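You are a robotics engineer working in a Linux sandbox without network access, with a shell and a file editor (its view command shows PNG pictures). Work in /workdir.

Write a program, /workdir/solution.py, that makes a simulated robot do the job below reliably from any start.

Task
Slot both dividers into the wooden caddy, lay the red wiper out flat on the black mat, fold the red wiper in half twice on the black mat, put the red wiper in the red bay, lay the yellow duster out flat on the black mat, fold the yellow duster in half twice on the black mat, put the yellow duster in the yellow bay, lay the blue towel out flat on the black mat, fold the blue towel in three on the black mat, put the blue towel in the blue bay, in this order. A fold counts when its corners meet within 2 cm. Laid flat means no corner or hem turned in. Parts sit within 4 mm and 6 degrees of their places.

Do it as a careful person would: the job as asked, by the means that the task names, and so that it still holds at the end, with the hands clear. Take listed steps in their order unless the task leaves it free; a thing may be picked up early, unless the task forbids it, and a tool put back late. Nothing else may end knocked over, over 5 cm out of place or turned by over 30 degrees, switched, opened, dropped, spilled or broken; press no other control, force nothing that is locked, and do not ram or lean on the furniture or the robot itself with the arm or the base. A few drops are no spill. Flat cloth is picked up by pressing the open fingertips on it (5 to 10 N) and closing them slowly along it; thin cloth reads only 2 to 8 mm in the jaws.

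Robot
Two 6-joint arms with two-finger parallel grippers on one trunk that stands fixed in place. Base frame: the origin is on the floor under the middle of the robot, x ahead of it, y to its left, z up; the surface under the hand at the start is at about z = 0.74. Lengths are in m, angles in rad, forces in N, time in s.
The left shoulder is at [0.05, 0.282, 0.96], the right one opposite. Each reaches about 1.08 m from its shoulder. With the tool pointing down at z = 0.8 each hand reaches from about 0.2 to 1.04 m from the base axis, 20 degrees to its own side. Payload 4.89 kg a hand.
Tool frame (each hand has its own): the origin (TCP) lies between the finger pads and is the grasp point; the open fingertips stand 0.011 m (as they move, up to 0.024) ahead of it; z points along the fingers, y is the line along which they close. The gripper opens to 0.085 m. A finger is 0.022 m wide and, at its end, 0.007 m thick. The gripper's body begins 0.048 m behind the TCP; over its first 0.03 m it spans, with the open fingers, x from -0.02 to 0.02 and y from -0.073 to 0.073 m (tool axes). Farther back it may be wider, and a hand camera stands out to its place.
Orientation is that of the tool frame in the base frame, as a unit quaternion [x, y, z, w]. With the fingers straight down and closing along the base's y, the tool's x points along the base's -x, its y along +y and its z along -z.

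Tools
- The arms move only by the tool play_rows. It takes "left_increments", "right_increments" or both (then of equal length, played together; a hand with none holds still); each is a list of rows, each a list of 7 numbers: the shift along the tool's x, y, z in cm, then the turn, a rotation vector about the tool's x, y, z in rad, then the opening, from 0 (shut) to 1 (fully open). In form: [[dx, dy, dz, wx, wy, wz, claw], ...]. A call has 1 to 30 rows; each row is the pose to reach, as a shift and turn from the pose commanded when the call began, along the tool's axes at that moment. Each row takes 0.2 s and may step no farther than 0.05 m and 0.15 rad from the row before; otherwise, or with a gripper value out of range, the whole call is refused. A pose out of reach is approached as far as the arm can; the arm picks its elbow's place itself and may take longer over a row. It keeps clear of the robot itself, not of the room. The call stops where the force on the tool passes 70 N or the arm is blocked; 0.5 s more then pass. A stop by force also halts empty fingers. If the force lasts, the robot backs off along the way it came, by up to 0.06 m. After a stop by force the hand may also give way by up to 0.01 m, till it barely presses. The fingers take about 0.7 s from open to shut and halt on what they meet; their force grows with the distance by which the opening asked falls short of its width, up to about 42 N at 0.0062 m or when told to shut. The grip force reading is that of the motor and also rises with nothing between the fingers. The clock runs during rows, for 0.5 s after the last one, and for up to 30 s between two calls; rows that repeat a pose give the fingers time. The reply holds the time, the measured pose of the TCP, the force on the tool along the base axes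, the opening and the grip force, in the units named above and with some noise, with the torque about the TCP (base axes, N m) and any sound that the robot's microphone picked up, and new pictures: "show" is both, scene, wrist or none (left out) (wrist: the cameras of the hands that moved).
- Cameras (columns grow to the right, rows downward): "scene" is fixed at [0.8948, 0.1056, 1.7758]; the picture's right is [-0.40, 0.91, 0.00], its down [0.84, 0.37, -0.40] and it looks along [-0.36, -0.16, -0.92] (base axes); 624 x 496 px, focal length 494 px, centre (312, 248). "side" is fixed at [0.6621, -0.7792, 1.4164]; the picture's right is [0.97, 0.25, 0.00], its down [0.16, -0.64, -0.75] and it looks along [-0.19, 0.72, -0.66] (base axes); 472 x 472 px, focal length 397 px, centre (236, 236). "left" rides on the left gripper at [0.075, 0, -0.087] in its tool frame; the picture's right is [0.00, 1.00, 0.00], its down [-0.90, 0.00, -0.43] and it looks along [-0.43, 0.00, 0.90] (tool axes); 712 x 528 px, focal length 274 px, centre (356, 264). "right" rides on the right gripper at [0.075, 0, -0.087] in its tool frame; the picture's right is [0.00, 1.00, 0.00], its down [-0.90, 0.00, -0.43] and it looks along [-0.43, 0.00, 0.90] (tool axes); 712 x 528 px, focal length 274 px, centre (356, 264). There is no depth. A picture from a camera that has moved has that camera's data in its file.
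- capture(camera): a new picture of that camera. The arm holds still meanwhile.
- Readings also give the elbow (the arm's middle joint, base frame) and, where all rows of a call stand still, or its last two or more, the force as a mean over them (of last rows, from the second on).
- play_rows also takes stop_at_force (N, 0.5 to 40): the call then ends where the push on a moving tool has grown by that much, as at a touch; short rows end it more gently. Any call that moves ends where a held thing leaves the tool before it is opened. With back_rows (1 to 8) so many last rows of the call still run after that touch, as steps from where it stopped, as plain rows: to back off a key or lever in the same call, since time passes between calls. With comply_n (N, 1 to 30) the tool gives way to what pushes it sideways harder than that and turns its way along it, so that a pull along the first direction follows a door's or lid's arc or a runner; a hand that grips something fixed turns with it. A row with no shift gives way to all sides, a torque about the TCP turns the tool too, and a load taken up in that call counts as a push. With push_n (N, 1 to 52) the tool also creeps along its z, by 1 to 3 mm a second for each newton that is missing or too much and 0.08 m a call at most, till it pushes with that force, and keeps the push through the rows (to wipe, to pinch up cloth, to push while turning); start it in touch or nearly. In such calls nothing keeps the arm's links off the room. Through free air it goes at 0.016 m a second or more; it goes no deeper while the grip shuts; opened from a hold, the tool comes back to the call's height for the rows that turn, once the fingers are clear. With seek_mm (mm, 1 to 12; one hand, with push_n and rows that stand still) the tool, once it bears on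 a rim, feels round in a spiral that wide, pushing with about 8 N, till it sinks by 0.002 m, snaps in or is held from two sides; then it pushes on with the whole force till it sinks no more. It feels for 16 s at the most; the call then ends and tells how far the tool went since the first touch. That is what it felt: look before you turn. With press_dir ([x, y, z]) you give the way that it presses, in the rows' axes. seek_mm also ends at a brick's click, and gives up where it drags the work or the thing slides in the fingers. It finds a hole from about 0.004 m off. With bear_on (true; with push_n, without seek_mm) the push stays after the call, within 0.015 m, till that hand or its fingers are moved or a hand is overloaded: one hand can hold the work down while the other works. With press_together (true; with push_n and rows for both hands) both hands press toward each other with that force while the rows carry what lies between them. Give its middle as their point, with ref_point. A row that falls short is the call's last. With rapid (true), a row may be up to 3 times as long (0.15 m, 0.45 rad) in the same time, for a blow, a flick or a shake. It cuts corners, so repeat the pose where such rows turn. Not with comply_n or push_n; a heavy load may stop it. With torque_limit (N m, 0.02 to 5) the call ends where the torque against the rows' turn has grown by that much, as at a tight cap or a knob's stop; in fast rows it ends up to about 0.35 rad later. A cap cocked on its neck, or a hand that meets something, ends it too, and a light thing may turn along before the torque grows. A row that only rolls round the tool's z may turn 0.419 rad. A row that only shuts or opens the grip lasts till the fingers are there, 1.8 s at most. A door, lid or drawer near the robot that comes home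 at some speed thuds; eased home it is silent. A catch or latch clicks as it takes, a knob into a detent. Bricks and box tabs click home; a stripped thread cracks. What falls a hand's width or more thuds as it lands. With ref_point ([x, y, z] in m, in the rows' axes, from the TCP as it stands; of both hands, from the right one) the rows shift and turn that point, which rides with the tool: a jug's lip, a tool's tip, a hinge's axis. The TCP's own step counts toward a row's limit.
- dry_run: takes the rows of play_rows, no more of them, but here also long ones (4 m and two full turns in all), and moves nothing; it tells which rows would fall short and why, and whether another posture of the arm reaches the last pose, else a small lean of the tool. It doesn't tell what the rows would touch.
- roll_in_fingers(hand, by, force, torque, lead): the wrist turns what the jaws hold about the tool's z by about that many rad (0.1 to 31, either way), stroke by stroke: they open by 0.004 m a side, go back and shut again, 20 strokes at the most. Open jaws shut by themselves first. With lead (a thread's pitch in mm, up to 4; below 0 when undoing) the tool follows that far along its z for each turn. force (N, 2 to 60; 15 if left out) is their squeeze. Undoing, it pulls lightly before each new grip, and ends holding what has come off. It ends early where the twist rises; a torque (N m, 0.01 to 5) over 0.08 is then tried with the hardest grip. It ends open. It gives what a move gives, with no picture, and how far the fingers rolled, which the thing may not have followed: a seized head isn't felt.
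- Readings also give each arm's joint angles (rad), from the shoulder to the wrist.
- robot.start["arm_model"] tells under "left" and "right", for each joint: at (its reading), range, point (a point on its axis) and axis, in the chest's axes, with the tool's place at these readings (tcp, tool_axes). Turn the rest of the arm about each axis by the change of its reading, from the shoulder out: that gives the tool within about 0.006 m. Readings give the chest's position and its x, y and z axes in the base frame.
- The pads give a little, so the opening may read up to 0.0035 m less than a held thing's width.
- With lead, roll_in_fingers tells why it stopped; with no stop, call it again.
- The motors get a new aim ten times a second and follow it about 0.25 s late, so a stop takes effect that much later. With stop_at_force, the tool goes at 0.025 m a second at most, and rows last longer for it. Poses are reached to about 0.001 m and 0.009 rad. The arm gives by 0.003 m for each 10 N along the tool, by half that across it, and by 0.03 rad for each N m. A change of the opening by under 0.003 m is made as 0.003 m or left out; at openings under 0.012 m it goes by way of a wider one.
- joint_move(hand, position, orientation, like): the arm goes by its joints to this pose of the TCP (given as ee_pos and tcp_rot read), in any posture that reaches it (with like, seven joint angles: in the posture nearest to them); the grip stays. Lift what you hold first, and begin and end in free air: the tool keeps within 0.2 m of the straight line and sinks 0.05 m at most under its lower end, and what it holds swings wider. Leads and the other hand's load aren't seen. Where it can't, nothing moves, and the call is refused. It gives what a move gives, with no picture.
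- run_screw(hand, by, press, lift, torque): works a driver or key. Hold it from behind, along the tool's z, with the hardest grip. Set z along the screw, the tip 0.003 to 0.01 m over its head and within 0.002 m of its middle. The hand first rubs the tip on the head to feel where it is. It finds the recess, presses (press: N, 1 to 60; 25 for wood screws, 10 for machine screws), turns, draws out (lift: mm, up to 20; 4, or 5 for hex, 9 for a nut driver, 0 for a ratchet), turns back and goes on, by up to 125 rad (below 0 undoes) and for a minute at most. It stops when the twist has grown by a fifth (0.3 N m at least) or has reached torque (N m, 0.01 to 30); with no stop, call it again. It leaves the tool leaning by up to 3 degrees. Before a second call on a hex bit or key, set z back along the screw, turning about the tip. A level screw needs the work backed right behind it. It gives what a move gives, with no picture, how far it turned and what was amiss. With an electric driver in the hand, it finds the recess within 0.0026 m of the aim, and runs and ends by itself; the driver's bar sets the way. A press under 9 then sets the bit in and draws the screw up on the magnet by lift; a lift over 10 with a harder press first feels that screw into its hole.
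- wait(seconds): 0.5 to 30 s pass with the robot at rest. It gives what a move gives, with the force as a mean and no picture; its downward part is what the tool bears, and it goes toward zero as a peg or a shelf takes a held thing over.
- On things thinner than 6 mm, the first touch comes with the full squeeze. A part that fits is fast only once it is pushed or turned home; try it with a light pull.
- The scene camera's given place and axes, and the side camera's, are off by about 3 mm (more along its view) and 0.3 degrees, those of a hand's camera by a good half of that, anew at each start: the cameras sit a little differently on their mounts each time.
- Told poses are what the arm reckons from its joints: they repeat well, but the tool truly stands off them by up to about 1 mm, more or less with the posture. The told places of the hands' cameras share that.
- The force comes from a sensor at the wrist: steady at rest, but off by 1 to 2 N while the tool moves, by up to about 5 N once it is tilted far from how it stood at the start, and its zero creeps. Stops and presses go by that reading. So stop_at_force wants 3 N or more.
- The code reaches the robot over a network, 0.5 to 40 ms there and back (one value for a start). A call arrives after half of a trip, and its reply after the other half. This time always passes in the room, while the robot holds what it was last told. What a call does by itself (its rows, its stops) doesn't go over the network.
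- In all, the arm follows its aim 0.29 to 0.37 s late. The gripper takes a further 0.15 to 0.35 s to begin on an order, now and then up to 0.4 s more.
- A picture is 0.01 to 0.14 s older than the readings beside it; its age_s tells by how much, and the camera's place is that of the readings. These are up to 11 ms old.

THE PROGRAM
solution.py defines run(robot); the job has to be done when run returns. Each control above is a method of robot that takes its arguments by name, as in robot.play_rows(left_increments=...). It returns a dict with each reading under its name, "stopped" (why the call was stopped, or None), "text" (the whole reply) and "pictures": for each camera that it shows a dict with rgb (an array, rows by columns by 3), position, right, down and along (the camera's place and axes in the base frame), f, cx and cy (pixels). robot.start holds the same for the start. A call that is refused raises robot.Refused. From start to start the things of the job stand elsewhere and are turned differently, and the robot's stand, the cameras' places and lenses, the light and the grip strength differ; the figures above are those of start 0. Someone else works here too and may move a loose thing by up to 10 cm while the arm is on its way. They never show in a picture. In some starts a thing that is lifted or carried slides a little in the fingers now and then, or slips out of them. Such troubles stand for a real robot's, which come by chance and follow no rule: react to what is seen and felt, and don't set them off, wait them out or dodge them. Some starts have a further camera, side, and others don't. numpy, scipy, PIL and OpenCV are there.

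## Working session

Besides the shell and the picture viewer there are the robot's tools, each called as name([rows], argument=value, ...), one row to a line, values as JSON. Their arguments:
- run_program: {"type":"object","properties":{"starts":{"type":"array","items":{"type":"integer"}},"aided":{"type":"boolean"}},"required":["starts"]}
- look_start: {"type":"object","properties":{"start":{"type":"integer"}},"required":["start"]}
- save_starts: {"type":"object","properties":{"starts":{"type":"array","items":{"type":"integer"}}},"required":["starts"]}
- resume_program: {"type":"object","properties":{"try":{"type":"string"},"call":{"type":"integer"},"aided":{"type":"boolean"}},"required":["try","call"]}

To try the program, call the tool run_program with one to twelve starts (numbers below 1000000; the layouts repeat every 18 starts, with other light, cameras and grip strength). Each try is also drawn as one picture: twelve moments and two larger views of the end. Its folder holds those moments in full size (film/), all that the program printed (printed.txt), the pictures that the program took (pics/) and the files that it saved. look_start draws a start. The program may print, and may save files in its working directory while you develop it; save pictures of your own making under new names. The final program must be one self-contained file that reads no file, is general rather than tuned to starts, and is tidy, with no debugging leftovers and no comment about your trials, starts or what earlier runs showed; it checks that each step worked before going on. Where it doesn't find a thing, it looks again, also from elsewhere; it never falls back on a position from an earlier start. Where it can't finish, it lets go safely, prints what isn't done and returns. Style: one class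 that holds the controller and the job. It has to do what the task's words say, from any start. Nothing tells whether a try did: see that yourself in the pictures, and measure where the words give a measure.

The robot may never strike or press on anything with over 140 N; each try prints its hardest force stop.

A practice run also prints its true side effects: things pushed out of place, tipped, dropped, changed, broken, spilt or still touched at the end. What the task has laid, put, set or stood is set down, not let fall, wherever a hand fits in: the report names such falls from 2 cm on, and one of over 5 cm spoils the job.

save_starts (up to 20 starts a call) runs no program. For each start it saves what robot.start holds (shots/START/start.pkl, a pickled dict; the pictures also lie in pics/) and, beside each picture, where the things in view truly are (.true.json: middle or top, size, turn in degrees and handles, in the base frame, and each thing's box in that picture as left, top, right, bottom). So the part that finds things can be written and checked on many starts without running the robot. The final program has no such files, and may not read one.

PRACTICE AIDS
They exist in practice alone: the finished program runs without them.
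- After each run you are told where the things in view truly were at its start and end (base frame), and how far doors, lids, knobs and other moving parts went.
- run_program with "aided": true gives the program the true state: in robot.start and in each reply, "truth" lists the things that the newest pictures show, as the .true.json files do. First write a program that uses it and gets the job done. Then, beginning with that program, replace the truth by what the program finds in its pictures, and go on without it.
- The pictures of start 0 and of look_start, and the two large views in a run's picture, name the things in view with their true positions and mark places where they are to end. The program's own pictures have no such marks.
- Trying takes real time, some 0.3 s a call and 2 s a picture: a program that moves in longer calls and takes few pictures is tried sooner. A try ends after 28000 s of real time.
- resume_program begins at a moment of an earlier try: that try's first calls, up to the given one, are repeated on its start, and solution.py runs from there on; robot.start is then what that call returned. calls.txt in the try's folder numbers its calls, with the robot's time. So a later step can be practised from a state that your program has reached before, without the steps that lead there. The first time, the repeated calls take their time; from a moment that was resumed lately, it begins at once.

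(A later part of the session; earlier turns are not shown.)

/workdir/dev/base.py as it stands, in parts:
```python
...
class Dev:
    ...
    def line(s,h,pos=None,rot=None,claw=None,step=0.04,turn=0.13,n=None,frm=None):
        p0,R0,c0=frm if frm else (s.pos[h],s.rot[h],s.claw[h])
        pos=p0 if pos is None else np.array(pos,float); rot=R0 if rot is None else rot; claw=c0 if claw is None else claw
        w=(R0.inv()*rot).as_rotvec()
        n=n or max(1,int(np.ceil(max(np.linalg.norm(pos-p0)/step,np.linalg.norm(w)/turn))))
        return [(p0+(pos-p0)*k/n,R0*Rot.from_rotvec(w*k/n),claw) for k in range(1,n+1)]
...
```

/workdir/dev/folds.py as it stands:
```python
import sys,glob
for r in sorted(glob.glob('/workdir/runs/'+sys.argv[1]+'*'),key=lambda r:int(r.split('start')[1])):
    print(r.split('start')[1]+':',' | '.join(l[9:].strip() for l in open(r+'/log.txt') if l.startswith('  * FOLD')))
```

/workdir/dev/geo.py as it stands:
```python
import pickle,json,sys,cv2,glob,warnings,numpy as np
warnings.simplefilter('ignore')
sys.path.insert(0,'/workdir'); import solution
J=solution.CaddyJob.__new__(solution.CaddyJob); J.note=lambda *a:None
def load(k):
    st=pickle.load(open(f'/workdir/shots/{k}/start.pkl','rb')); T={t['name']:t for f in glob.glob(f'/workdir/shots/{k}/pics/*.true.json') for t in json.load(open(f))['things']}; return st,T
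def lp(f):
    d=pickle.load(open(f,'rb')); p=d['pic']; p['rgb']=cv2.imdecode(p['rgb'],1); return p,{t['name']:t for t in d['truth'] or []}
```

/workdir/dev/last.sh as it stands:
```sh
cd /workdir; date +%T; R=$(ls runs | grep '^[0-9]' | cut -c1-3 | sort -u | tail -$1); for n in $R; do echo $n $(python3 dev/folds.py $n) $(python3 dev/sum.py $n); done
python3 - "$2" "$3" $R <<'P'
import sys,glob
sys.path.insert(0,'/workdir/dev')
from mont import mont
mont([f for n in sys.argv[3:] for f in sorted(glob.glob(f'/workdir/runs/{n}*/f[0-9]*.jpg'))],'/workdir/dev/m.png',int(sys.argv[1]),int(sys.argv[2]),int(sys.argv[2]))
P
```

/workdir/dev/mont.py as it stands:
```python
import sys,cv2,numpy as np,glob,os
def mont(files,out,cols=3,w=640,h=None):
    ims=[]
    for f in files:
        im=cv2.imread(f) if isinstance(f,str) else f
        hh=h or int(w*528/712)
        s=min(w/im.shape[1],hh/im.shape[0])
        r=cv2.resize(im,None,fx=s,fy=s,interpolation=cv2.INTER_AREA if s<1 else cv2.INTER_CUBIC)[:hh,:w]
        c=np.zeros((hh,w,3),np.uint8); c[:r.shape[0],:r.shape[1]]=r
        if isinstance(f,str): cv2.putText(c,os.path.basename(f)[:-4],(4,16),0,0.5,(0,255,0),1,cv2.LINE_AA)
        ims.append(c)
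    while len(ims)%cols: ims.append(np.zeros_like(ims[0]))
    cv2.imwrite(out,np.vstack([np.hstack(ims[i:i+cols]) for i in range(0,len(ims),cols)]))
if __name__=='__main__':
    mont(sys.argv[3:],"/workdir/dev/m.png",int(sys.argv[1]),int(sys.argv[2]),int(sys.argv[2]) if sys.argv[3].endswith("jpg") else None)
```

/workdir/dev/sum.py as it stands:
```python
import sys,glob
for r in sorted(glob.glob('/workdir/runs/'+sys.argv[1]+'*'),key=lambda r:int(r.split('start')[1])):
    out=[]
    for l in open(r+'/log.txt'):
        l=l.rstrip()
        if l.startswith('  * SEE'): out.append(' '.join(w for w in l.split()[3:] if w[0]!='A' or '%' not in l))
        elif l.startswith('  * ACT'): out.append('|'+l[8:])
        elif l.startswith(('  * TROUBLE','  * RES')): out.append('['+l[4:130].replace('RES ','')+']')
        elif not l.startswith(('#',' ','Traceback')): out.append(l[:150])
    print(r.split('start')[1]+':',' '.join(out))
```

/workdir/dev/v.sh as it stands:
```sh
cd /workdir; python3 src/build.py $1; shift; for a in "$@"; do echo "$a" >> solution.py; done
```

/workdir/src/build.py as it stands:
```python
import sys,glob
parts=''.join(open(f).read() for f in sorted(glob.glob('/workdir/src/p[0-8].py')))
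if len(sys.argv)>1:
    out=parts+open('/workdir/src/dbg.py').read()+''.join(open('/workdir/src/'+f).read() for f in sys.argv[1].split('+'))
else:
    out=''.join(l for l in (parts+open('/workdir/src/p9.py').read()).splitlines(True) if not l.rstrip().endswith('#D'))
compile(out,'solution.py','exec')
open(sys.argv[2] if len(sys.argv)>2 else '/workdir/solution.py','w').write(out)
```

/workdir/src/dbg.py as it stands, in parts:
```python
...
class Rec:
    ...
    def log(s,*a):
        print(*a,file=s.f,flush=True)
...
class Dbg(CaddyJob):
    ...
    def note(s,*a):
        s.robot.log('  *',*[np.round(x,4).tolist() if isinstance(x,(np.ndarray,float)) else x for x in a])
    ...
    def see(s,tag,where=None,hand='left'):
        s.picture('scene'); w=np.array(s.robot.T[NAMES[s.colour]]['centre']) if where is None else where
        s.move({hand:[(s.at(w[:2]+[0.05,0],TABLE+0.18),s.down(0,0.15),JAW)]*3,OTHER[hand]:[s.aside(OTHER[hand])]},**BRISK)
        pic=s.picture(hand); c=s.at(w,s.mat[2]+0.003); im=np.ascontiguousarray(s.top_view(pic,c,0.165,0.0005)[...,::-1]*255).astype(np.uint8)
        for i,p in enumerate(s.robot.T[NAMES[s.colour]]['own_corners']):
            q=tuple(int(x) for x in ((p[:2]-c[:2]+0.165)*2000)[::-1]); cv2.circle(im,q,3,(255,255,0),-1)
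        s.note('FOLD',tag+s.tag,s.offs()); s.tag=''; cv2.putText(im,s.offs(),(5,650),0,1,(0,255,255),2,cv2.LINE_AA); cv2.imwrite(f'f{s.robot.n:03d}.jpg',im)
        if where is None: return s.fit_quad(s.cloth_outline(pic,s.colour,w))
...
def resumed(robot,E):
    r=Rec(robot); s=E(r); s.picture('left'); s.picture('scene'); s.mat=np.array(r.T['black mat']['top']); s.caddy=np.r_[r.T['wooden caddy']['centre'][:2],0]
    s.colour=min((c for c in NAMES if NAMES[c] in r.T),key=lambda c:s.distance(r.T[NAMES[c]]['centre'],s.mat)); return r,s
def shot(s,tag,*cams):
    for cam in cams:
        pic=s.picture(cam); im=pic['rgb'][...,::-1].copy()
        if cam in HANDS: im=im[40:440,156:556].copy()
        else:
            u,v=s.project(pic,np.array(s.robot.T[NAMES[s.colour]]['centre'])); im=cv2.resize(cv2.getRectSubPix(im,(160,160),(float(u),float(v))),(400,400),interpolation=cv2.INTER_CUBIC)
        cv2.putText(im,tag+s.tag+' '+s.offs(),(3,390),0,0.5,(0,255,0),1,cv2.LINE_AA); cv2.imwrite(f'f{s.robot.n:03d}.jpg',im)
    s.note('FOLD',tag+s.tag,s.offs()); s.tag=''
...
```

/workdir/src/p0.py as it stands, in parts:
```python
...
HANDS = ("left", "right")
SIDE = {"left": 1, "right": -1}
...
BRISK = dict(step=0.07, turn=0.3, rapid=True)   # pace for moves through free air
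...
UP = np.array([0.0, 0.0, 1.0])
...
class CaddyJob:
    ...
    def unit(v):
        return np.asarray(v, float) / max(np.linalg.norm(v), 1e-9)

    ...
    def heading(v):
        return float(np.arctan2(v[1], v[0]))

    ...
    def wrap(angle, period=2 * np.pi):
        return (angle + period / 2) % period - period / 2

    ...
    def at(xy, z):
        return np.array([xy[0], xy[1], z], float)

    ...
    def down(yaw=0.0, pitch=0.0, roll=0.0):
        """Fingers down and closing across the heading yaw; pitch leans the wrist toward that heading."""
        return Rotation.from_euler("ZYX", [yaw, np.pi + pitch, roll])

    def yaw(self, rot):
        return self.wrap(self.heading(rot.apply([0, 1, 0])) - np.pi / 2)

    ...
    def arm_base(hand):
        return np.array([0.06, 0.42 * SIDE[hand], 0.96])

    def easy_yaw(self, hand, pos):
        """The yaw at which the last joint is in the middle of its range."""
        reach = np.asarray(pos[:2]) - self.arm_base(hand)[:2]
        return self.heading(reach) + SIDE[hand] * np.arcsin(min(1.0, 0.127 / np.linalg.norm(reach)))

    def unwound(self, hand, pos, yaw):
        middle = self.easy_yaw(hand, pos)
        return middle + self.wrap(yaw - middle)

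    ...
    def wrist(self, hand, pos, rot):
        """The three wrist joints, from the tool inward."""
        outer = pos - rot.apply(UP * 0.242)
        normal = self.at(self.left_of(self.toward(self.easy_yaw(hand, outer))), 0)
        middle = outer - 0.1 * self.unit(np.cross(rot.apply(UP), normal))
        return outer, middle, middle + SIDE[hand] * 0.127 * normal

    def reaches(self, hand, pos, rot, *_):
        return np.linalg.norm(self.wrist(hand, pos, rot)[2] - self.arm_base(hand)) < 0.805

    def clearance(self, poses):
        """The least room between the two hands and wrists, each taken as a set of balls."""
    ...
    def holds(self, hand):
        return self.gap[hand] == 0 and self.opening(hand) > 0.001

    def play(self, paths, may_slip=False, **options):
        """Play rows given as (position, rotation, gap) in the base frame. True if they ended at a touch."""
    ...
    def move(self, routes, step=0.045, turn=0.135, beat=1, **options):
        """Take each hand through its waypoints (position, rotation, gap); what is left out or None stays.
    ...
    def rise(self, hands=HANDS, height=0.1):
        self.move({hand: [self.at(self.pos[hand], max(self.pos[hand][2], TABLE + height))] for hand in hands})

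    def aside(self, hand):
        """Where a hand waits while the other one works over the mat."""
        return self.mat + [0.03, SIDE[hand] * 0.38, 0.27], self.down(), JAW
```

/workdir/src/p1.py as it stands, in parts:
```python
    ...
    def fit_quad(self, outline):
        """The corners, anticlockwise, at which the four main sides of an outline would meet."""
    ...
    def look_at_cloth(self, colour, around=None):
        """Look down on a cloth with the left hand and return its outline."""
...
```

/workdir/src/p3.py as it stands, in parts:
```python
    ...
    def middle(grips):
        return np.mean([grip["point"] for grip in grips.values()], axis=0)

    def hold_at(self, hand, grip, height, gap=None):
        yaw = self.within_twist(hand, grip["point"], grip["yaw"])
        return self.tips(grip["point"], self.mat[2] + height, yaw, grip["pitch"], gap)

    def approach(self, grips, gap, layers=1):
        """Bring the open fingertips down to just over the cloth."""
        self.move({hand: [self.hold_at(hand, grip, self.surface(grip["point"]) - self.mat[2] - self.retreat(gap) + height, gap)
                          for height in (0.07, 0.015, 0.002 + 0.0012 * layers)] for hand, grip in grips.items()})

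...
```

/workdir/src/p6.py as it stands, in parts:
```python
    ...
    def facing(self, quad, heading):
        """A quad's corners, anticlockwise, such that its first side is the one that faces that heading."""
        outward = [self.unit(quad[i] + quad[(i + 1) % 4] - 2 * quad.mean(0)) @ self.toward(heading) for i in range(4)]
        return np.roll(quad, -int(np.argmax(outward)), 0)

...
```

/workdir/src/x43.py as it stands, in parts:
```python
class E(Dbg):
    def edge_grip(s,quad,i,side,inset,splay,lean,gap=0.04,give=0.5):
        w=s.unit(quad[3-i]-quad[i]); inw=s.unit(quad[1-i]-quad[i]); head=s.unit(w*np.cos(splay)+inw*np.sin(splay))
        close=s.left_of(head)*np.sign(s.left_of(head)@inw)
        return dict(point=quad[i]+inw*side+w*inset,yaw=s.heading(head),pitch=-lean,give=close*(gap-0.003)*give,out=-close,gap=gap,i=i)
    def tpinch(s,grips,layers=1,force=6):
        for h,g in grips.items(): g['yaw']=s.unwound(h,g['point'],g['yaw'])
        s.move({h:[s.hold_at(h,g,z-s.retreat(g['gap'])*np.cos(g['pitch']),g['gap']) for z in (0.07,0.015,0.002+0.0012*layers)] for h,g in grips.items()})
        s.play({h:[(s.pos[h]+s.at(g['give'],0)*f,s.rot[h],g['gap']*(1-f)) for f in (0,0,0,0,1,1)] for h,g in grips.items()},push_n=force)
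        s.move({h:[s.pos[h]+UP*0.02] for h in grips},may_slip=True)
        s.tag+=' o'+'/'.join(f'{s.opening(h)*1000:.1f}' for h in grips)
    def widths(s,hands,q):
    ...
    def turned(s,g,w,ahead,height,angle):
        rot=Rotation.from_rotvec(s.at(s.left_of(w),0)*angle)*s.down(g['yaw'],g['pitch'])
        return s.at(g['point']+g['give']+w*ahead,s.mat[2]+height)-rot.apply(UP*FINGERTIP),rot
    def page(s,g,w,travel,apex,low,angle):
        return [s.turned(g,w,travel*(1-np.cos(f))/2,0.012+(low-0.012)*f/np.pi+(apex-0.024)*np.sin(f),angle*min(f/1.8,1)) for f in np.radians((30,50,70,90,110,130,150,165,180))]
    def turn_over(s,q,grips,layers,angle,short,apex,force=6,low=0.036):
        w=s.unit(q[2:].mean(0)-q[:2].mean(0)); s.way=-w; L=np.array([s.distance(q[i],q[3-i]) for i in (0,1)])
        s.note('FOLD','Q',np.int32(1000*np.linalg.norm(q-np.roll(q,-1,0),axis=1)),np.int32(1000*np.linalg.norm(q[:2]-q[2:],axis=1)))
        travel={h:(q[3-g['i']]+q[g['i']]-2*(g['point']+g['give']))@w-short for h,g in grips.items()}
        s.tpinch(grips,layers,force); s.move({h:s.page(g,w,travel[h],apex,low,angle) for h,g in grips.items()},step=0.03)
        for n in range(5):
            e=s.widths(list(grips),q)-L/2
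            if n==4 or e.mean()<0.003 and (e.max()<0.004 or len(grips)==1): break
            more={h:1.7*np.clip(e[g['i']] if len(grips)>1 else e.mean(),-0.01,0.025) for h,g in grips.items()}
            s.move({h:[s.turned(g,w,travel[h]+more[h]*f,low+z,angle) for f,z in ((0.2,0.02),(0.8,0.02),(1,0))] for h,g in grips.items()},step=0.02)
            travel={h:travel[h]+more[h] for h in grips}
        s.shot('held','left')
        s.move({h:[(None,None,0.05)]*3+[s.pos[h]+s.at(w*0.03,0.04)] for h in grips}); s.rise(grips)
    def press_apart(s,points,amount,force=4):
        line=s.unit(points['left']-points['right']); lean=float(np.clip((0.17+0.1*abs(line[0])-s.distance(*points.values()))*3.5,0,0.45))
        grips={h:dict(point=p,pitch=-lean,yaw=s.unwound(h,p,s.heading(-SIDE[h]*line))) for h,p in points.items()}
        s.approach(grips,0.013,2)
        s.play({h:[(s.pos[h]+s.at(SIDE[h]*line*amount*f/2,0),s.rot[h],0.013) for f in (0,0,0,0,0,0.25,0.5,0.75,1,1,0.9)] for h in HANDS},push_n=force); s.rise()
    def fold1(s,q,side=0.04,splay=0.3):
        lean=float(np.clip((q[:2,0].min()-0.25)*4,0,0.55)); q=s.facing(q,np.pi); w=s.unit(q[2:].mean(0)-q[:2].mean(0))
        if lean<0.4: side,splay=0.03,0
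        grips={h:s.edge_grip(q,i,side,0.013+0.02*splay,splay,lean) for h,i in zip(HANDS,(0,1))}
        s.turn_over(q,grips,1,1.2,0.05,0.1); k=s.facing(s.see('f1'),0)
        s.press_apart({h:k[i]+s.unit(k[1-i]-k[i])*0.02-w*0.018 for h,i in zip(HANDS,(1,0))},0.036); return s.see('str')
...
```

```bash
cd /workdir && cat > dev/t1.py <<'E'
import sys; sys.path.insert(0,'/workdir/dev')
from geo import *; from solution import *
from scipy.optimize import differential_evolution
D=[d for f in glob.glob('runs/045*/dry.pkl') for d in pickle.load(open(f,'rb')) if 'other arm' not in d[2]['text'] and 'joint' not in d[2]['text']]
Y=np.array(['body' in d[2]['text'] for d in D]); W=np.array([[*J.wrist('left',p,Rotation.from_quat(q)),p+Rotation.from_quat(q).apply([.075,0,-.095])] for p,q,_ in D])
im=np.full((500,1200,3),255,np.uint8)
for k,P in enumerate((W[:,1],W[:,1]+0.3*(W[:,1]-W[:,0]),W[:,0])):
    for x in (0.1,0.2,0.3): cv2.line(im,(k*400+int(x*1000),0),(k*400+int(x*1000),500),(200,200,200))
    for y in (-.2,0,.2,.4): cv2.line(im,(0,int(320-y*600)),(1200,int(320-y*600)),(200,200,200))
    for p,y in zip(P,Y):
        if p[0]<.38: cv2.circle(im,(k*400+int(p[0]*1000),int(320-p[1]*600)),3,(0,0,255) if y else (0,160,0),-1 if p[2]<1.03 else 1)
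cv2.imwrite('dev/m.png',im)
for k in range(4):
    print(k,min((int(((W[:,k,0]<t)!=Y).sum()),round(t,3)) for t in np.arange(0,.3,.002)),Y.sum())
E
python3 dev/t1.py
```

```text
0 (65, np.float64(0.184)) 100
1 (57, np.float64(0.128)) 100
2 (32, np.float64(0.196)) 100
3 (82, np.float64(0.164)) 100
```

View /workdir/dev/m.png

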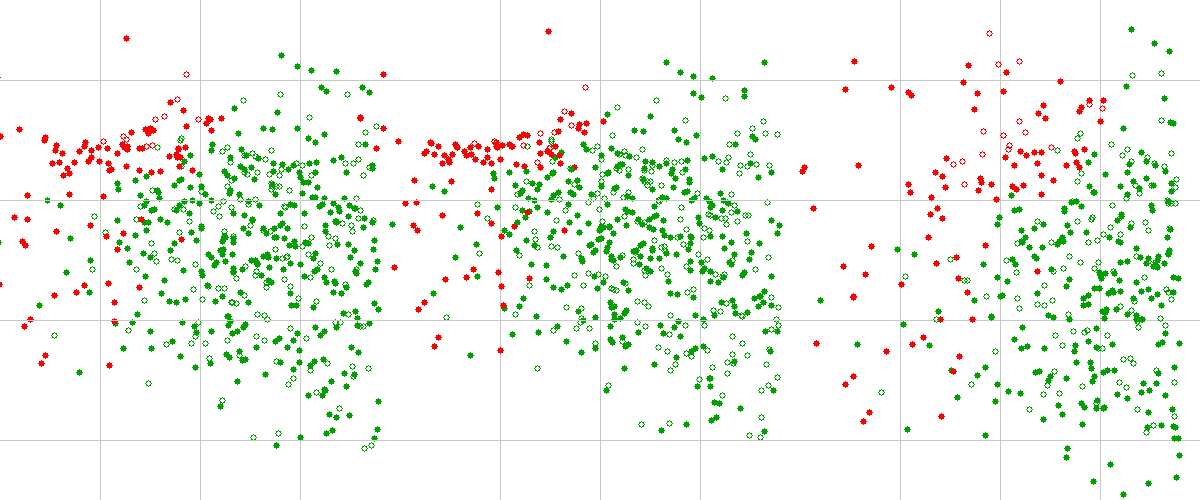

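```bash
cd /workdir && cat >> dev/t1.py <<'E'
B=J.arm_base('left')
for k in range(3):
    d=np.linalg.norm(W[:,k]-B,axis=1)
    print('dist',k,min((int((2*(~P&Y)+(P&~Y)).sum()),int((~P&Y).sum()),round(r,3),round(t,3)) for r in np.arange(.1,.35,.004) for t in np.arange(0,.2,.004) for P in [(d<r)|(W[:,1,0]<t)]))
def pred(v): return (np.linalg.norm(W[:,1]-v[:3],axis=1)<v[3])|(W[:,1,0]<v[4])|(W[:,0,0]<v[5])
r=differential_evolution(lambda v:(2*(~pred(v)&Y)+(pred(v)&~Y)).sum(),[(-.05,.12),(.2,.5),(.85,1.15),(.08,.3),(0,.2),(0,.25)],seed=1,maxiter=200,popsize=30,tol=0); print(r.x.round(3),r.fun,(~pred(r.x)&Y).sum())
p,rot=np.array([.3993,.2275,.8365]),J.down(-.3,-.55); w=J.wrist('left',p,rot); print(np.round(w,3),[np.linalg.norm(x-B) for x in w])
E
python3 dev/t1.py | tail -7
```

```text
dist 0 (28, 5, np.float64(0.28), np.float64(0.116))
dist 1 (37, 4, np.float64(0.228), np.float64(0.124))
dist 2 (37, 4, np.float64(0.188), np.float64(0.124))
[-0.033  0.46   0.915  0.3    0.087  0.174] 27.0 3
[[0.278 0.265 1.043]
 [0.193 0.275 0.991]
 [0.209 0.401 0.991]] [np.float64(0.2804356370595572), np.float64(0.19922358461963166), np.float64(0.15349604772988631)]
```

```bash
cd /workdir
python3 - <<'E'
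import re
f='/workdir/src/p0.py'; s=open(f).read()
s=s.replace('''        return np.linalg.norm(self.wrist(hand, pos, rot)[2] - self.arm_base(hand)) < 0.805
''','''        outer, middle, inner = self.wrist(hand, pos, rot) - self.arm_base(hand)
        return np.linalg.norm(inner) < 0.805 and np.linalg.norm(outer) > 0.288 and min(middle[0], outer[0] - 0.05) > 0.06
''')
open(f,'w').write(s)
f='/workdir/src/x43.py'; s=open(f).read()
a=s.index('    def fold1'); 
s=s[:a]+'''    def plan_turn(s,q,make,short,apex,most,low=0.036):
        w=s.unit(q[2:].mean(0)-q[:2].mean(0)); best=None
        for order,lean in itertools.product(((0,1),(1,0)),np.arange(0.45 if w[1]>0.5 else 0.6,-0.2,-0.1)):
            grips=make(order,lean); travel={h:(q[3-g['i']]+q[g['i']]-2*(g['point']+g['give']))@w-short+0.025 for h,g in grips.items()}
            ok=lambda P:all(s.reaches(h,*p) and abs(s.wrap(s.yaw(p[1])-s.easy_yaw(h,p[0])))<2.7 for h,p in P.items()) and (len(P)<2 or s.clearance(P)>0.012)
            if not ok({h:s.turned(g,w,0,0.006,0) for h,g in grips.items()}) or not all(s.reaches(h,*s.hold_at(h,dict(g,yaw=s.unwound(h,g['point'],g['yaw'])),0)) for h,g in grips.items()): continue
            for angle in np.arange(min(most,lean+(0.9 if w[1]<-0.5 else 1.15)),0.7,-0.1):
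                P={h:s.page(g,w,travel[h],apex,low,angle) for h,g in grips.items()}
                if all(ok({h:P[h][k] for h in P}) for k in (8,4,2)):
                    if best is None or angle>best[0]+0.01: best=angle,lean,grips
                    break
        return best
    def fold1(s,q,faces=(np.pi,np.pi/2,0,-np.pi/2),side=0.04,splay=0.3):
        plans=[(p,k) for a in faces for k in [s.facing(q,a)] for p in [s.plan_turn(k,lambda order,lean:{h:s.edge_grip(k,i,*((side,0.013+0.02*splay,splay) if lean>0.35 else (0.03,0.013,0)),lean) for h,i in zip(HANDS,order)},0.05,0.1,1.3)] if p]
        (angle,lean,grips),q=max(plans,key=lambda p:round(p[0][0],2)); w=s.unit(q[2:].mean(0)-q[:2].mean(0)); s.note('FOLD',f'w{np.degrees(s.heading(w)):.0f} a{angle:.2f} l{lean:.2f}')
        s.turn_over(q,grips,1,angle,0.05,0.1); k=s.facing(s.see('f1'),s.heading(w))
        s.press_apart({h:k[i]+s.unit(k[1-i]-k[i])*0.02-w*0.018 for h,g in grips.items() for i in [1-g['i']]},0.036); return s.see('str'),w
    def fold2(s,q,w,two):
        make=lambda k:(lambda order,lean:{h:s.edge_grip(k,i,0.021,0.025,0.9,lean,0.04,0.35) for h,i in zip(HANDS,order)}) if two else (lambda order,lean:{HANDS[order[0]]:s.edge_grip(k,int((k[1]-k[0])@w>0),0.056,0.016,0,lean,0.044,-0.25)})
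        plans=[(p,k) for a in (1,-1) for k in [s.facing(q,s.heading(w)+a*np.pi/2)] for p in [s.plan_turn(k,make(k),0.04,0.1,1.35 if two else 1.5)] if p]
        (angle,lean,grips),q=max(plans,key=lambda p:round(p[0][0],2)); s.note('FOLD',f'a{angle:.2f} l{lean:.2f}')
        s.turn_over(q,grips,2,angle,0.04,0.1,9); return s.see('f2')
'''
s=s.replace("""s.play({h:[(s.pos[h]+s.at(g['give'],0)*f,s.rot[h],g['gap']*(1-f)) for f in (0,0,0,0,1,1)]""","""s.play({h:[(s.pos[h]+s.at(g['give']*f,z),s.rot[h],g['gap']*(1-f)) for f,z in ((0,0),)*4+((1,0),(1,0.012))]""")
s=s.replace("        s.move({h:[s.pos[h]+UP*0.02] for h in grips},may_slip=True)\n","")
s=s.replace("s.shot('held','left')","s.shot('held',*list(grips)[:1])")
s=s.replace("        for h,g in grips.items(): g['yaw']=s.unwound(h,g['point'],g['yaw'])\n","        for h,g in grips.items(): g['yaw']=s.unwound(h,g['point'],g['yaw'])\n        s.stage(grips)\n")
s=s.replace("        s.approach(grips,0.013,2)\n","        s.stage(grips); s.approach(grips,0.013,2)\n")
s=s.replace("s.rise(grips)\n","s.part(grips)\n").replace("push_n=force); s.rise()","push_n=force); s.part(HANDS)")
s+='''    def stage(s,grips):
        R={h:s.hold_at(h,grips[h],0.12) if h in grips else s.aside(h) for h in HANDS}
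        if len(grips)==2 and abs(s.unit(R['left'][0]-R['right'][0])[0])>0.5: s.move({'left':[R['left']]},**BRISK); s.move({'right':[(R['right'][0]-[0,0.1,0],R['right'][1])]},**BRISK)
        s.move({h:[R[h]] for h in HANDS},**BRISK)
    def part(s,hands):
        s.rise(hands,0.12)
        if len(hands)==2: s.move({h:[s.pos[h]+[0,SIDE[h]*0.06,0.05]] for h in HANDS}); s.move({'right':[s.aside('right')]},**BRISK)
'''
open(f,'w').write(s)
E
cat > src/e43.py <<'E'
def run(robot):
    r,s=resumed(robot,E)
    try:
        q,w=s.fold1(s.fit_quad(s.look_at_cloth(s.colour)),F); s.fold2(q,w,V)
    except Exception: r.log(traceback.format_exc())
E
sh dev/v.sh x43.py+e43.py "V=1"
cat > dev/t1.py <<'E'
import sys; sys.path.insert(0,'/workdir/dev')
from geo import *; from solution import *
s=E.__new__(E)
M=sorted({tuple(load(k)[1]['black mat']['top'][:2]) for k in range(18)})
f=lambda p:'   --     ' if p is None else f"{p[0]:.2f}/{p[1]:+.2f}"
for m in M:
  s.mat=np.array([*m,.744]); q0=s.mat[:2]+np.array([[-1,-1],[1,-1],[1,1],[-1,1]])*.128; line=f'{m[0]} {m[1]:+.3f}'
  for a,n in zip((np.pi,np.pi/2,0,-np.pi/2),('+x','-y','-x','+y')):
    k=s.facing(q0,a); p=s.plan_turn(k,lambda order,lean:{h:s.edge_grip(k,i,*((.04,.019,.3) if lean>0.35 else (0.03,0.013,0)),lean) for h,i in zip(HANDS,order)},0.05,0.1,1.3)
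    h2=k.copy(); h2[:2]=(k[:2]+k[:1:-1])/2
    p2=[s.plan_turn(k2,lambda order,lean:{h:s.edge_grip(k2,i,0.021,0.025,0.9,lean,0.04,0.35) for h,i in zip(HANDS,order)},.04,.1,1.35) for b in (1,-1) for k2 in [s.facing(h2,a+b*np.pi/2)]]
    line+=f' |{n} {f(p)} > '+f(max([x for x in p2 if x],key=lambda x:x[0],default=None))
  print(line)
E
python3 dev/t1.py
```

```text
0.362 -0.025 |+x 1.30/+0.20 > 1.05/+0.45 |-y    --      >    --      |-x 0.80/+0.60 >    --      |+y    --      >    --     
0.362 +0.025 |+x 1.30/+0.20 > 1.05/+0.60 |-y    --      >    --      |-x 0.80/+0.60 >    --      |+y    --      >    --     
0.412 +0.025 |+x 1.30/+0.40 > 1.15/+0.60 |-y    --      > 1.35/+0.50 |-x 1.10/+0.60 > 0.75/+0.60 |+y    --      >    --     
0.412 +0.125 |+x 1.25/+0.10 > 1.35/+0.60 |-y    --      > 1.35/+0.40 |-x 0.70/+0.60 > 1.35/+0.60 |+y    --      >    --     
0.412 +0.175 |+x 1.05/-0.10 > 1.35/+0.60 |-y    --      >    --      |-x    --      > 1.35/+0.60 |+y    --      >    --     
0.462 +0.025 |+x 1.30/+0.60 > 0.95/+0.60 |-y 0.70/+0.60 > 1.35/+0.60 |-x 1.30/+0.60 > 0.95/+0.60 |+y    --      > 1.35/+0.50
0.462 +0.075 |+x 1.30/+0.40 > 1.15/+0.60 |-y    --      > 1.35/+0.60 |-x 1.10/+0.60 > 1.15/+0.60 |+y    --      >    --     
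0.462 +0.125 |+x 1.30/+0.30 > 1.35/+0.60 |-y    --      > 1.35/+0.50 |-x 0.80/+0.60 > 1.35/+0.60 |+y    --      >    --     
0.512 +0.025 |+x 1.30/+0.60 > 0.75/+0.60 |-y    --      > 1.35/+0.60 |-x 1.30/+0.60 > 1.25/+0.60 |+y    --      > 1.35/+0.60
0.512 +0.075 |+x 1.30/+0.60 > 0.95/+0.60 |-y    --      > 1.35/+0.60 |-x 1.10/+0.60 > 1.35/+0.60 |+y    --      > 1.35/+0.50
0.512 +0.125 |+x 1.30/+0.40 > 1.15/+0.60 |-y    --      > 1.35/+0.60 |-x 0.70/+0.60 > 1.35/+0.60 |+y    --      > 1.05/+0.40
```

```bash
cd /workdir && sh dev/v.sh x43.py+e43.py "V=1" "F=[np.pi]"
```

```text
(no output)
```

resume_program(try="030_start8", call=182, aided=true)

```text
start 8: the program ran to its end; ended at 291 s after 14 calls; force stops 0; side effects: none; picture: runs/046_start8/film.png
truly, at the start (base frame, m): long divider middle [0.869, -0.218, 0.772], turned -72.0 degrees; short divider middle [0.831, -0.231, 0.772], turned -72.0 degrees; red wiper middle [0.775, 0.136, 0.758], its own corners [[0.716, 0.223, 0.758], [0.71, 0.139, 0.742], [0.831, 0.101, 0.741], [0.793, 0.208, 0.741]], 24% lying open; black mat top [0.512, 0.125, 0.744], turned -90.0 degrees; red bay top [0.472, -0.155, 0.746], turned -90.0 degrees; yellow duster middle [0.973, 0.147, 0.753], its own corners [[0.956, 0.261, 0.741], [0.949, 0.17, 0.74], [0.94, 0.021, 0.741], [0.976, 0.175, 0.763]], 23% lying open; yellow bay top [0.662, -0.155, 0.746], turned -90.0 degrees; blue towel middle [0.685, 0.417, 0.757], its own corners [[0.704, 0.509, 0.741], [0.726, 0.397, 0.741], [0.666, 0.329, 0.741], [0.572, 0.373, 0.741]], 26% lying open; blue bay top [0.567, -0.31, 0.746], turned -90.0 degrees; long stitching lock middle [0.722, -0.59, 0.748], turned -90.0 degrees; short stitching lock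 middle [0.722, -0.54, 0.748], turned -96.0 degrees; medium stitching lock middle [0.722, -0.64, 0.748], turned -84.0 degrees; red scrap tray middle [0.727, 0.565, 0.756], turned -90.0 degrees
truly, at the end (base frame, m): long divider middle [0.567, -0.241, 0.77], turned 0.0 degrees; short divider middle [0.567, -0.155, 0.77], turned 90.0 degrees; red wiper middle [0.52, 0.143, 0.746], its own corners [[0.388, 0.259, 0.745], [0.641, 0.269, 0.754], [0.651, 0.028, 0.75], [0.403, 0.018, 0.745]], 95% lying open; black mat top [0.512, 0.125, 0.744], turned -90.0 degrees; red bay top [0.472, -0.155, 0.746], turned -90.0 degrees; yellow duster middle [0.973, 0.147, 0.753], its own corners [[0.956, 0.261, 0.741], [0.949, 0.17, 0.74], [0.94, 0.021, 0.741], [0.976, 0.175, 0.763]], 23% lying open; yellow bay top [0.662, -0.155, 0.746], turned -90.0 degrees; blue towel middle [0.685, 0.417, 0.757], its own corners [[0.704, 0.509, 0.741], [0.726, 0.397, 0.741], [0.666, 0.329, 0.741], [0.572, 0.373, 0.741]], 26% lying open; blue bay top [0.567, -0.31, 0.746], turned -90.0 degrees; wooden caddy middle [0.567, -0.225, 0.762], turned -90.0 degrees; red scrap tray middle [0.727, 0.565, 0.756], turned -90.0 degrees; divider rest middle [0.849, -0.224, 0.752], turned -72.0 degrees
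```

```bash
cd /workdir && sh dev/v.sh x43.py+e43.py "V=0" "F=[np.pi]"
```

```text
(no output)
```

resume_program(try="030_start5", call=127, aided=true)

```text
start 5: the program ran to its end; ended at 197 s after 4 calls; force stops 0; side effects: none; picture: runs/047_start5/film.png
truly, at the start (base frame, m): long divider middle [0.761, -0.22, 0.772], turned -88.0 degrees; short divider middle [0.721, -0.221, 0.772], turned -88.0 degrees; red wiper middle [0.653, 0.142, 0.754], its own corners [[0.596, 0.221, 0.741], [0.612, 0.161, 0.741], [0.692, 0.138, 0.763], [0.605, 0.202, 0.748]], 25% lying open; black mat top [0.412, 0.125, 0.744], turned -90.0 degrees; red bay top [0.372, -0.155, 0.746], turned -90.0 degrees; yellow duster middle [0.87, 0.131, 0.754], its own corners [[0.867, 0.245, 0.743], [0.844, 0.157, 0.74], [0.877, -0.004, 0.741], [0.867, 0.17, 0.76]], 21% lying open; yellow bay top [0.562, -0.155, 0.746], turned -90.0 degrees; blue towel middle [0.619, 0.416, 0.759], its own corners [[0.63, 0.484, 0.744], [0.669, 0.4, 0.741], [0.603, 0.33, 0.741], [0.506, 0.376, 0.741]], 27% lying open; blue bay top [0.467, -0.31, 0.746], turned -90.0 degrees; divider rest middle [0.741, -0.221, 0.752], turned -88.0 degrees; wooden caddy middle [0.467, -0.225, 0.762], turned -90.0 degrees; red scrap tray middle [0.627, 0.565, 0.756], turned -90.0 degrees
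truly, at the end (base frame, m): long divider middle [0.468, -0.241, 0.77], turned -180.0 degrees; short divider middle [0.467, -0.155, 0.77], turned -90.0 degrees; red wiper middle [0.652, 0.142, 0.754], its own corners [[0.596, 0.221, 0.741], [0.612, 0.161, 0.741], [0.692, 0.138, 0.764], [0.605, 0.204, 0.747]], 25% lying open; black mat top [0.412, 0.125, 0.744], turned -90.0 degrees; red bay top [0.372, -0.156, 0.746], turned -90.0 degrees; yellow duster middle [0.42, 0.134, 0.745], its own corners [[0.553, 0.019, 0.745], [0.304, 0.0, 0.747], [0.287, 0.243, 0.748], [0.539, 0.265, 0.745]], 95% lying open; yellow bay top [0.562, -0.156, 0.746], turned -90.0 degrees; blue towel middle [0.619, 0.416, 0.759], its own corners [[0.63, 0.484, 0.744], [0.669, 0.4, 0.741], [0.603, 0.33, 0.741], [0.506, 0.376, 0.741]], 27% lying open; blue bay top [0.467, -0.311, 0.746], turned -90.0 degrees; wooden caddy middle [0.467, -0.225, 0.762], turned -90.0 degrees; divider rest middle [0.741, -0.221, 0.752], turned -88.0 degrees; short stitching lock middle [0.622, -0.54, 0.748], turned -96.0 degrees
```

```bash
cd /workdir && rm dev/m.png; sh dev/last.sh 2 5 360
```

```text
08:42:05
046 8: w2 a1.20 l0.40 | Q [256, 243, 252, 256] [354, 359] | W [236, 236] sl [-8, -23] | W [254, 248] sl [2, -3] 8: 95% RuntimeError: a pose is out of reach
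047 5: 5: 95% ValueError: max() iterable argument is emptyTraceback (most recent call last):
  File "<stdin>", line 4, in <module>
  File "/workdir/dev/mont.py", line 13, in mont
    cv2.imwrite(out,np.vstack([np.hstack(ims[i:i+cols]) for i in range(0,len(ims),cols)]))
                    ~~~~~~~~~^^^^^^^^^^^^^^^^^^^^^^^^^^^^^^^^^^^^^^^^^^^^^^^^^^^^^^^^^^^^
    return _nx.concatenate(arrs, 0, dtype=dtype, casting=casting)
           ~~~~~~~~~~~~~~~^^^^^^^^^^^^^^^^^^^^^^^^^^^^^^^^^^^^^^^
ValueError: need at least one array to concatenate
```

View /workdir/dev/m.png

```text
The path /workdir/dev/m.png does not exist. Please provide a valid path.
```

```bash
cd /workdir && grep '^#[5678] ' runs/046*/log.txt | cut -c1-330; grep '^#[5678] ' runs/042*/log.txt | cut -c1-330
```

```text
#5 278.3 {'rapid': True} | L [0.4028,0.2275,0.8897] F[0.1,-0.6,0.2] o84.7 | R [0.4098,0.0449,0.8888] F[-0.5,-1.2,0.5] o85.1
#6 279.9  | L [0.403,0.2274,0.7718] F[0.1,0.5,-0.6] o40.5 | R [0.41,0.0444,0.771] F[-0.5,0.3,0.5] o40.5
#7 282.4 {'push_n': 6} | L [0.4001,0.2088,0.7782] F[0.0,-0.3,-0.8] o0.0 | R [0.4047,0.062,0.7777] F[-0.3,-0.3,0.6] o0.0
#8 287.4  | L [0.6009,0.2187,0.7971] F[2.0,-0.1,0.4] o0.0 | R [0.5989,0.0718,0.795] F[1.1,-0.9,1.3] o0.0
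#5 278.6  | L [0.3929,0.2345,0.7713] F[-0.9,0.0,0.0] o40.5 | R [0.405,0.0377,0.771] F[-0.2,-0.7,0.7] o40.5
#6 281.1 {'push_n': 6} | L [0.3955,0.2142,0.7717] F[0.0,1.7,7.7] o2.9 | R [0.4057,0.0578,0.7716] F[0.0,-0.1,8.1] o3.3
#7 282.6  | L [0.3957,0.2148,0.7885] F[-0.4,-0.3,-0.9] o1.5 | R [0.4055,0.0573,0.7878] F[-0.1,-1.2,0.9] o1.5
#8 286.3  | L [0.5879,0.222,0.7998] F[0.9,-0.3,0.9] o1.5 | R [0.5837,0.0654,0.7989] F[-0.2,-1.0,1.6] o1.5
```

```bash
cd /workdir && python3 - <<'E'
f='/workdir/src/x43.py'; s=open(f).read()
s=s.replace("""s.play({h:[(s.pos[h]+s.at(g['give']*f,z),s.rot[h],g['gap']*(1-f)) for f,z in ((0,0),)*4+((1,0),(1,0.012))] for h,g in grips.items()},push_n=force)""",
"""try: s.play({h:[(s.pos[h]+s.at(g['give']*f,0),s.rot[h],g['gap']*(1-f)) for f in (0,0,0,0,1,1)] for h,g in grips.items()},push_n=force)
        except RuntimeError: s.tag+='!'
        s.move({h:[s.pos[h]+UP*0.02] for h in grips},may_slip=True); assert all(s.holds(h) for h in grips)""")
s=s.replace("s.clearance(P)>0.012","s.clearance(P)>0.004")
open(f,'w').write(s)
E
sh dev/v.sh x43.py+e43.py "V=1" "F=[np.pi]"
```

```text
(no output)
```

resume_program(try="030_start8", call=182, aided=true)

```text
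start 8: the program ran to its end; ended at 336 s after 41 calls; force stops 0; side effects: wp long is still touched; wp wiper is still touched; picture: runs/048_start8/film.png
truly, at the start (base frame, m): long divider middle [0.869, -0.218, 0.772], turned -72.0 degrees; short divider middle [0.831, -0.231, 0.772], turned -72.0 degrees; red wiper middle [0.775, 0.136, 0.758], its own corners [[0.716, 0.223, 0.758], [0.71, 0.139, 0.742], [0.831, 0.101, 0.741], [0.793, 0.208, 0.741]], 24% lying open; black mat top [0.512, 0.125, 0.744], turned -90.0 degrees; red bay top [0.472, -0.155, 0.746], turned -90.0 degrees; yellow duster middle [0.973, 0.147, 0.753], its own corners [[0.956, 0.261, 0.741], [0.949, 0.17, 0.74], [0.94, 0.021, 0.741], [0.976, 0.175, 0.763]], 23% lying open; yellow bay top [0.662, -0.155, 0.746], turned -90.0 degrees; blue towel middle [0.685, 0.417, 0.757], its own corners [[0.704, 0.509, 0.741], [0.726, 0.397, 0.741], [0.666, 0.329, 0.741], [0.572, 0.373, 0.741]], 26% lying open; blue bay top [0.567, -0.31, 0.746], turned -90.0 degrees; long stitching lock middle [0.722, -0.59, 0.748], turned -90.0 degrees; short stitching lock middle [0.722, -0.54, 0.748], turned -96.0 degrees; medium stitching lock middle [0.722, -0.64, 0.748], turned -84.0 degrees; red scrap tray middle [0.727, 0.565, 0.756], turned -90.0 degrees
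truly, at the end (base frame, m): long divider middle [0.568, -0.241, 0.77], turned 0.0 degrees; short divider middle [0.567, -0.155, 0.77], turned 90.0 degrees; red wiper middle [0.598, 0.109, 0.775], its own corners [[0.621, 0.099, 0.818], [0.579, 0.151, 0.784], [0.649, 0.047, 0.75], [0.605, 0.076, 0.781]], 19% lying open; black mat top [0.512, 0.125, 0.744], turned -90.0 degrees; red bay top [0.472, -0.156, 0.746], turned -90.0 degrees; yellow duster middle [0.973, 0.147, 0.753], its own corners [[0.956, 0.261, 0.741], [0.949, 0.17, 0.74], [0.94, 0.021, 0.741], [0.976, 0.175, 0.763]], 23% lying open; yellow bay top [0.662, -0.156, 0.746], turned -90.0 degrees; blue towel middle [0.685, 0.417, 0.757], its own corners [[0.704, 0.509, 0.741], [0.726, 0.397, 0.741], [0.666, 0.329, 0.741], [0.572, 0.373, 0.741]], 26% lying open; blue bay top [0.567, -0.311, 0.746], turned -90.0 degrees; wooden caddy middle [0.567, -0.225, 0.762], turned -90.0 degrees; divider rest middle [0.849, -0.224, 0.752], turned -72.0 degrees
```

```bash
cd /workdir && sh dev/v.sh x43.py+e43.py "V=0" "F=[np.pi]"
```

```text
(no output)
```

resume_program(try="030_start5", call=127, aided=true)

```text
start 5: the program ran to its end; ended at 250 s after 43 calls; force stops 1, the hardest at 70 N; side effects: none; picture: runs/049_start5/film.png
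truly, at the start (base frame, m): long divider middle [0.761, -0.22, 0.772], turned -88.0 degrees; short divider middle [0.721, -0.221, 0.772], turned -88.0 degrees; red wiper middle [0.653, 0.142, 0.754], its own corners [[0.596, 0.221, 0.741], [0.612, 0.161, 0.741], [0.692, 0.138, 0.763], [0.605, 0.202, 0.748]], 25% lying open; black mat top [0.412, 0.125, 0.744], turned -90.0 degrees; red bay top [0.372, -0.155, 0.746], turned -90.0 degrees; yellow duster middle [0.87, 0.131, 0.754], its own corners [[0.867, 0.245, 0.743], [0.844, 0.157, 0.74], [0.877, -0.004, 0.741], [0.867, 0.17, 0.76]], 21% lying open; yellow bay top [0.562, -0.155, 0.746], turned -90.0 degrees; blue towel middle [0.619, 0.416, 0.759], its own corners [[0.63, 0.484, 0.744], [0.669, 0.4, 0.741], [0.603, 0.33, 0.741], [0.506, 0.376, 0.741]], 27% lying open; blue bay top [0.467, -0.31, 0.746], turned -90.0 degrees; divider rest middle [0.741, -0.221, 0.752], turned -88.0 degrees; wooden caddy middle [0.467, -0.225, 0.762], turned -90.0 degrees; red scrap tray middle [0.627, 0.565, 0.756], turned -90.0 degrees
truly, at the end (base frame, m): long divider middle [0.468, -0.241, 0.77], turned -180.0 degrees; short divider middle [0.467, -0.155, 0.77], turned -90.0 degrees; red wiper middle [0.652, 0.142, 0.754], its own corners [[0.596, 0.221, 0.741], [0.612, 0.161, 0.741], [0.692, 0.138, 0.764], [0.605, 0.204, 0.747]], 25% lying open; black mat top [0.412, 0.125, 0.744], turned -90.0 degrees; red bay top [0.372, -0.156, 0.746], turned -90.0 degrees; yellow duster middle [0.505, 0.059, 0.753], its own corners [[0.551, 0.009, 0.747], [0.477, 0.007, 0.747], [0.482, -0.038, 0.755], [0.585, 0.097, 0.744]], 27% lying open; yellow bay top [0.562, -0.156, 0.746], turned -90.0 degrees; blue towel middle [0.619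, 0.416, 0.759], its own corners [[0.63, 0.484, 0.744], [0.669, 0.4, 0.741], [0.603, 0.33, 0.741], [0.506, 0.376, 0.741]], 27% lying open; blue bay top [0.467, -0.311, 0.746], turned -90.0 degrees; wooden caddy middle [0.467, -0.225, 0.762], turned -90.0 degrees; divider rest middle [0.741, -0.221, 0.752], turned -88.0 degrees; short stitching lock middle [0.622, -0.54, 0.748], turned -96.0 degrees
```

```bash
cd /workdir && sh dev/last.sh 2 5 360 2>&1 | tail -4
```

```text
08:49:04
048 8: w2 a1.20 l0.40 | Q [256, 243, 252, 256] [354, 359] | W [323, 133] sl [-1, -23] | W [492, 117] sl [-4, -10] | W [93, 97] sl [-10, 17] | held o3.5/1.5 01:4,-35 32:-40,30 h64 | f1 01:-19,-8 32:-69,38 h35 | str 01:-19,2 32:-44,52 h34 | a1.35 l0.60 | Q [118, 261, 67, 270] [295, 265] 8: 95% RuntimeError: stopped in row 25 (right hand): the arm was blocked (forearm on something outside); the commanded pose is now the measured one
049 5: w2 a1.25 l0.10 | Q [245, 247, 256, 247] [353, 350] | W [128, 142] sl [-26, -11] | W [115, 99] sl [-4, -11] | held! o2.3/2.3 01:44,-43 32:60,37 h54 | f1 01:69,-7 32:83,10 h18 | str 01:72,-1 32:85,8 h13 | a1.50 l0.60 | Q [101, 260, 96, 256] [273, 279] | W [195, 130] sl [-44, -6] | W [158, 124] sl [-6, -15] | W [126, 127] sl [-9, -15] | held o2.7 27,21 20,-52 11,-31 -58,62 =138 h66 5: 95% RuntimeError: a pose is out of reach
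```

View /workdir/dev/m.png

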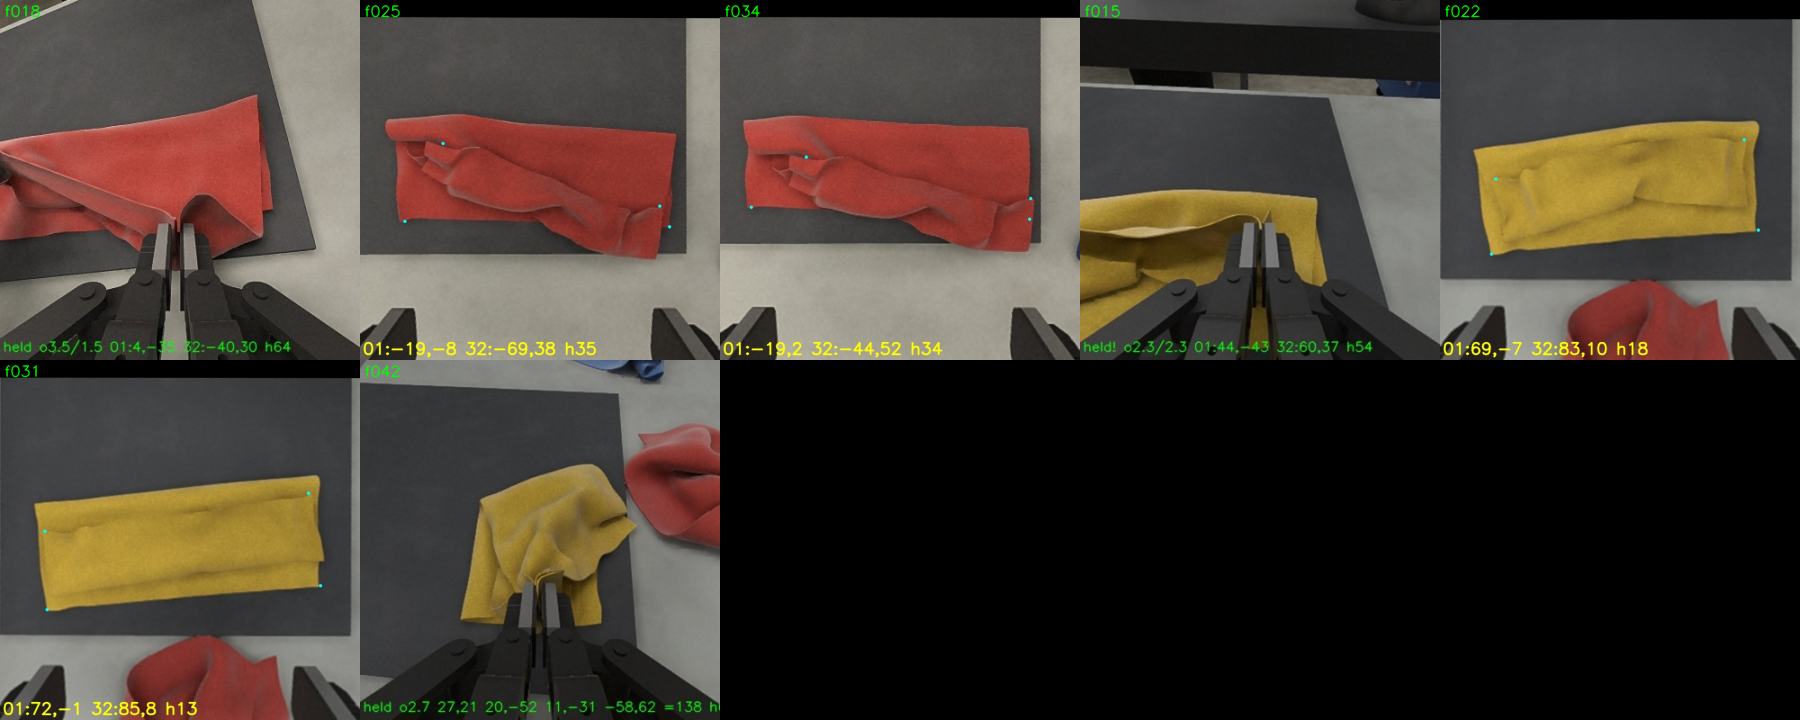

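```bash
cd /workdir && ls runs/049*/ runs/042*/ runs/048* | grep pkl | tr '\n' ' '; grep '^#\(8\|9\|12\) ' runs/049*/log.txt | cut -c1-200; cat > dev/raw.py <<'E'
import sys; sys.path.insert(0,'/workdir/dev')
from geo import *; from mont import mont
ims=[]
for a in sys.argv[3:]:
    r,n=a.split(':'); f=glob.glob(f'/workdir/runs/{r}{"" if "_" in r else "*"}/c{int(n):03d}_*.pkl')[0]; im=lp(f)[0]['rgb'][...,::-1].copy(); cv2.putText(im,a+f[-10:-4],(5,25),0,0.8,(0,255,0),2); ims.append(im)
mont(ims,'/workdir/dev/m.png',int(sys.argv[1]),int(sys.argv[2]))
E
python3 dev/raw.py 3 600 049:10 049:11 048:10 048:11 042:9 042:10
```

```text
c001_left.pkl c002_scene.pkl c004_left.pkl c009_left.pkl c010_right.pkl c012_left.pkl c013_right.pkl c015_left.pkl c016_right.pkl c018_left.pkl c019_right.pkl c020_left.pkl c021_scene.pkl c024_scene.pkl c026_left.pkl c030_scene.pkl c032_left.pkl c001_left.pkl c002_scene.pkl c004_left.pkl c010_left.pkl c011_right.pkl c013_left.pkl c014_right.pkl c016_left.pkl c017_right.pkl c018_left.pkl c023_scene.pkl c025_left.pkl c032_scene.pkl c034_left.pkl c001_left.pkl c002_scene.pkl c004_left.pkl c010_left.pkl c011_right.pkl c013_left.pkl c014_right.pkl c015_left.pkl c020_scene.pkl c022_left.pkl c029_scene.pkl c031_left.pkl c037_left.pkl c039_left.pkl c041_left.pkl c042_left.pkl #8 204.9  | L [0.3043,0.2037,0.7886] F[-0.2,-0.2,-0.9] o2.3 | R [0.3141,0.0549,0.7898] F[-0.2,0.0,-0.4] o2.3
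#9 208.6  | L [0.5003,0.2115,0.789] F[2.1,1.3,-1.0] o2.3 | R [0.5079,0.0646,0.7898] F[0.3,0.6,0.8] o2.3
#12 210.4  | L [0.5086,0.2124,0.7887] F[1.9,0.7,-1.4] o2.3 | R [0.5398,0.0661,0.7904] F[0.6,0.7,1.1] o2.3
```

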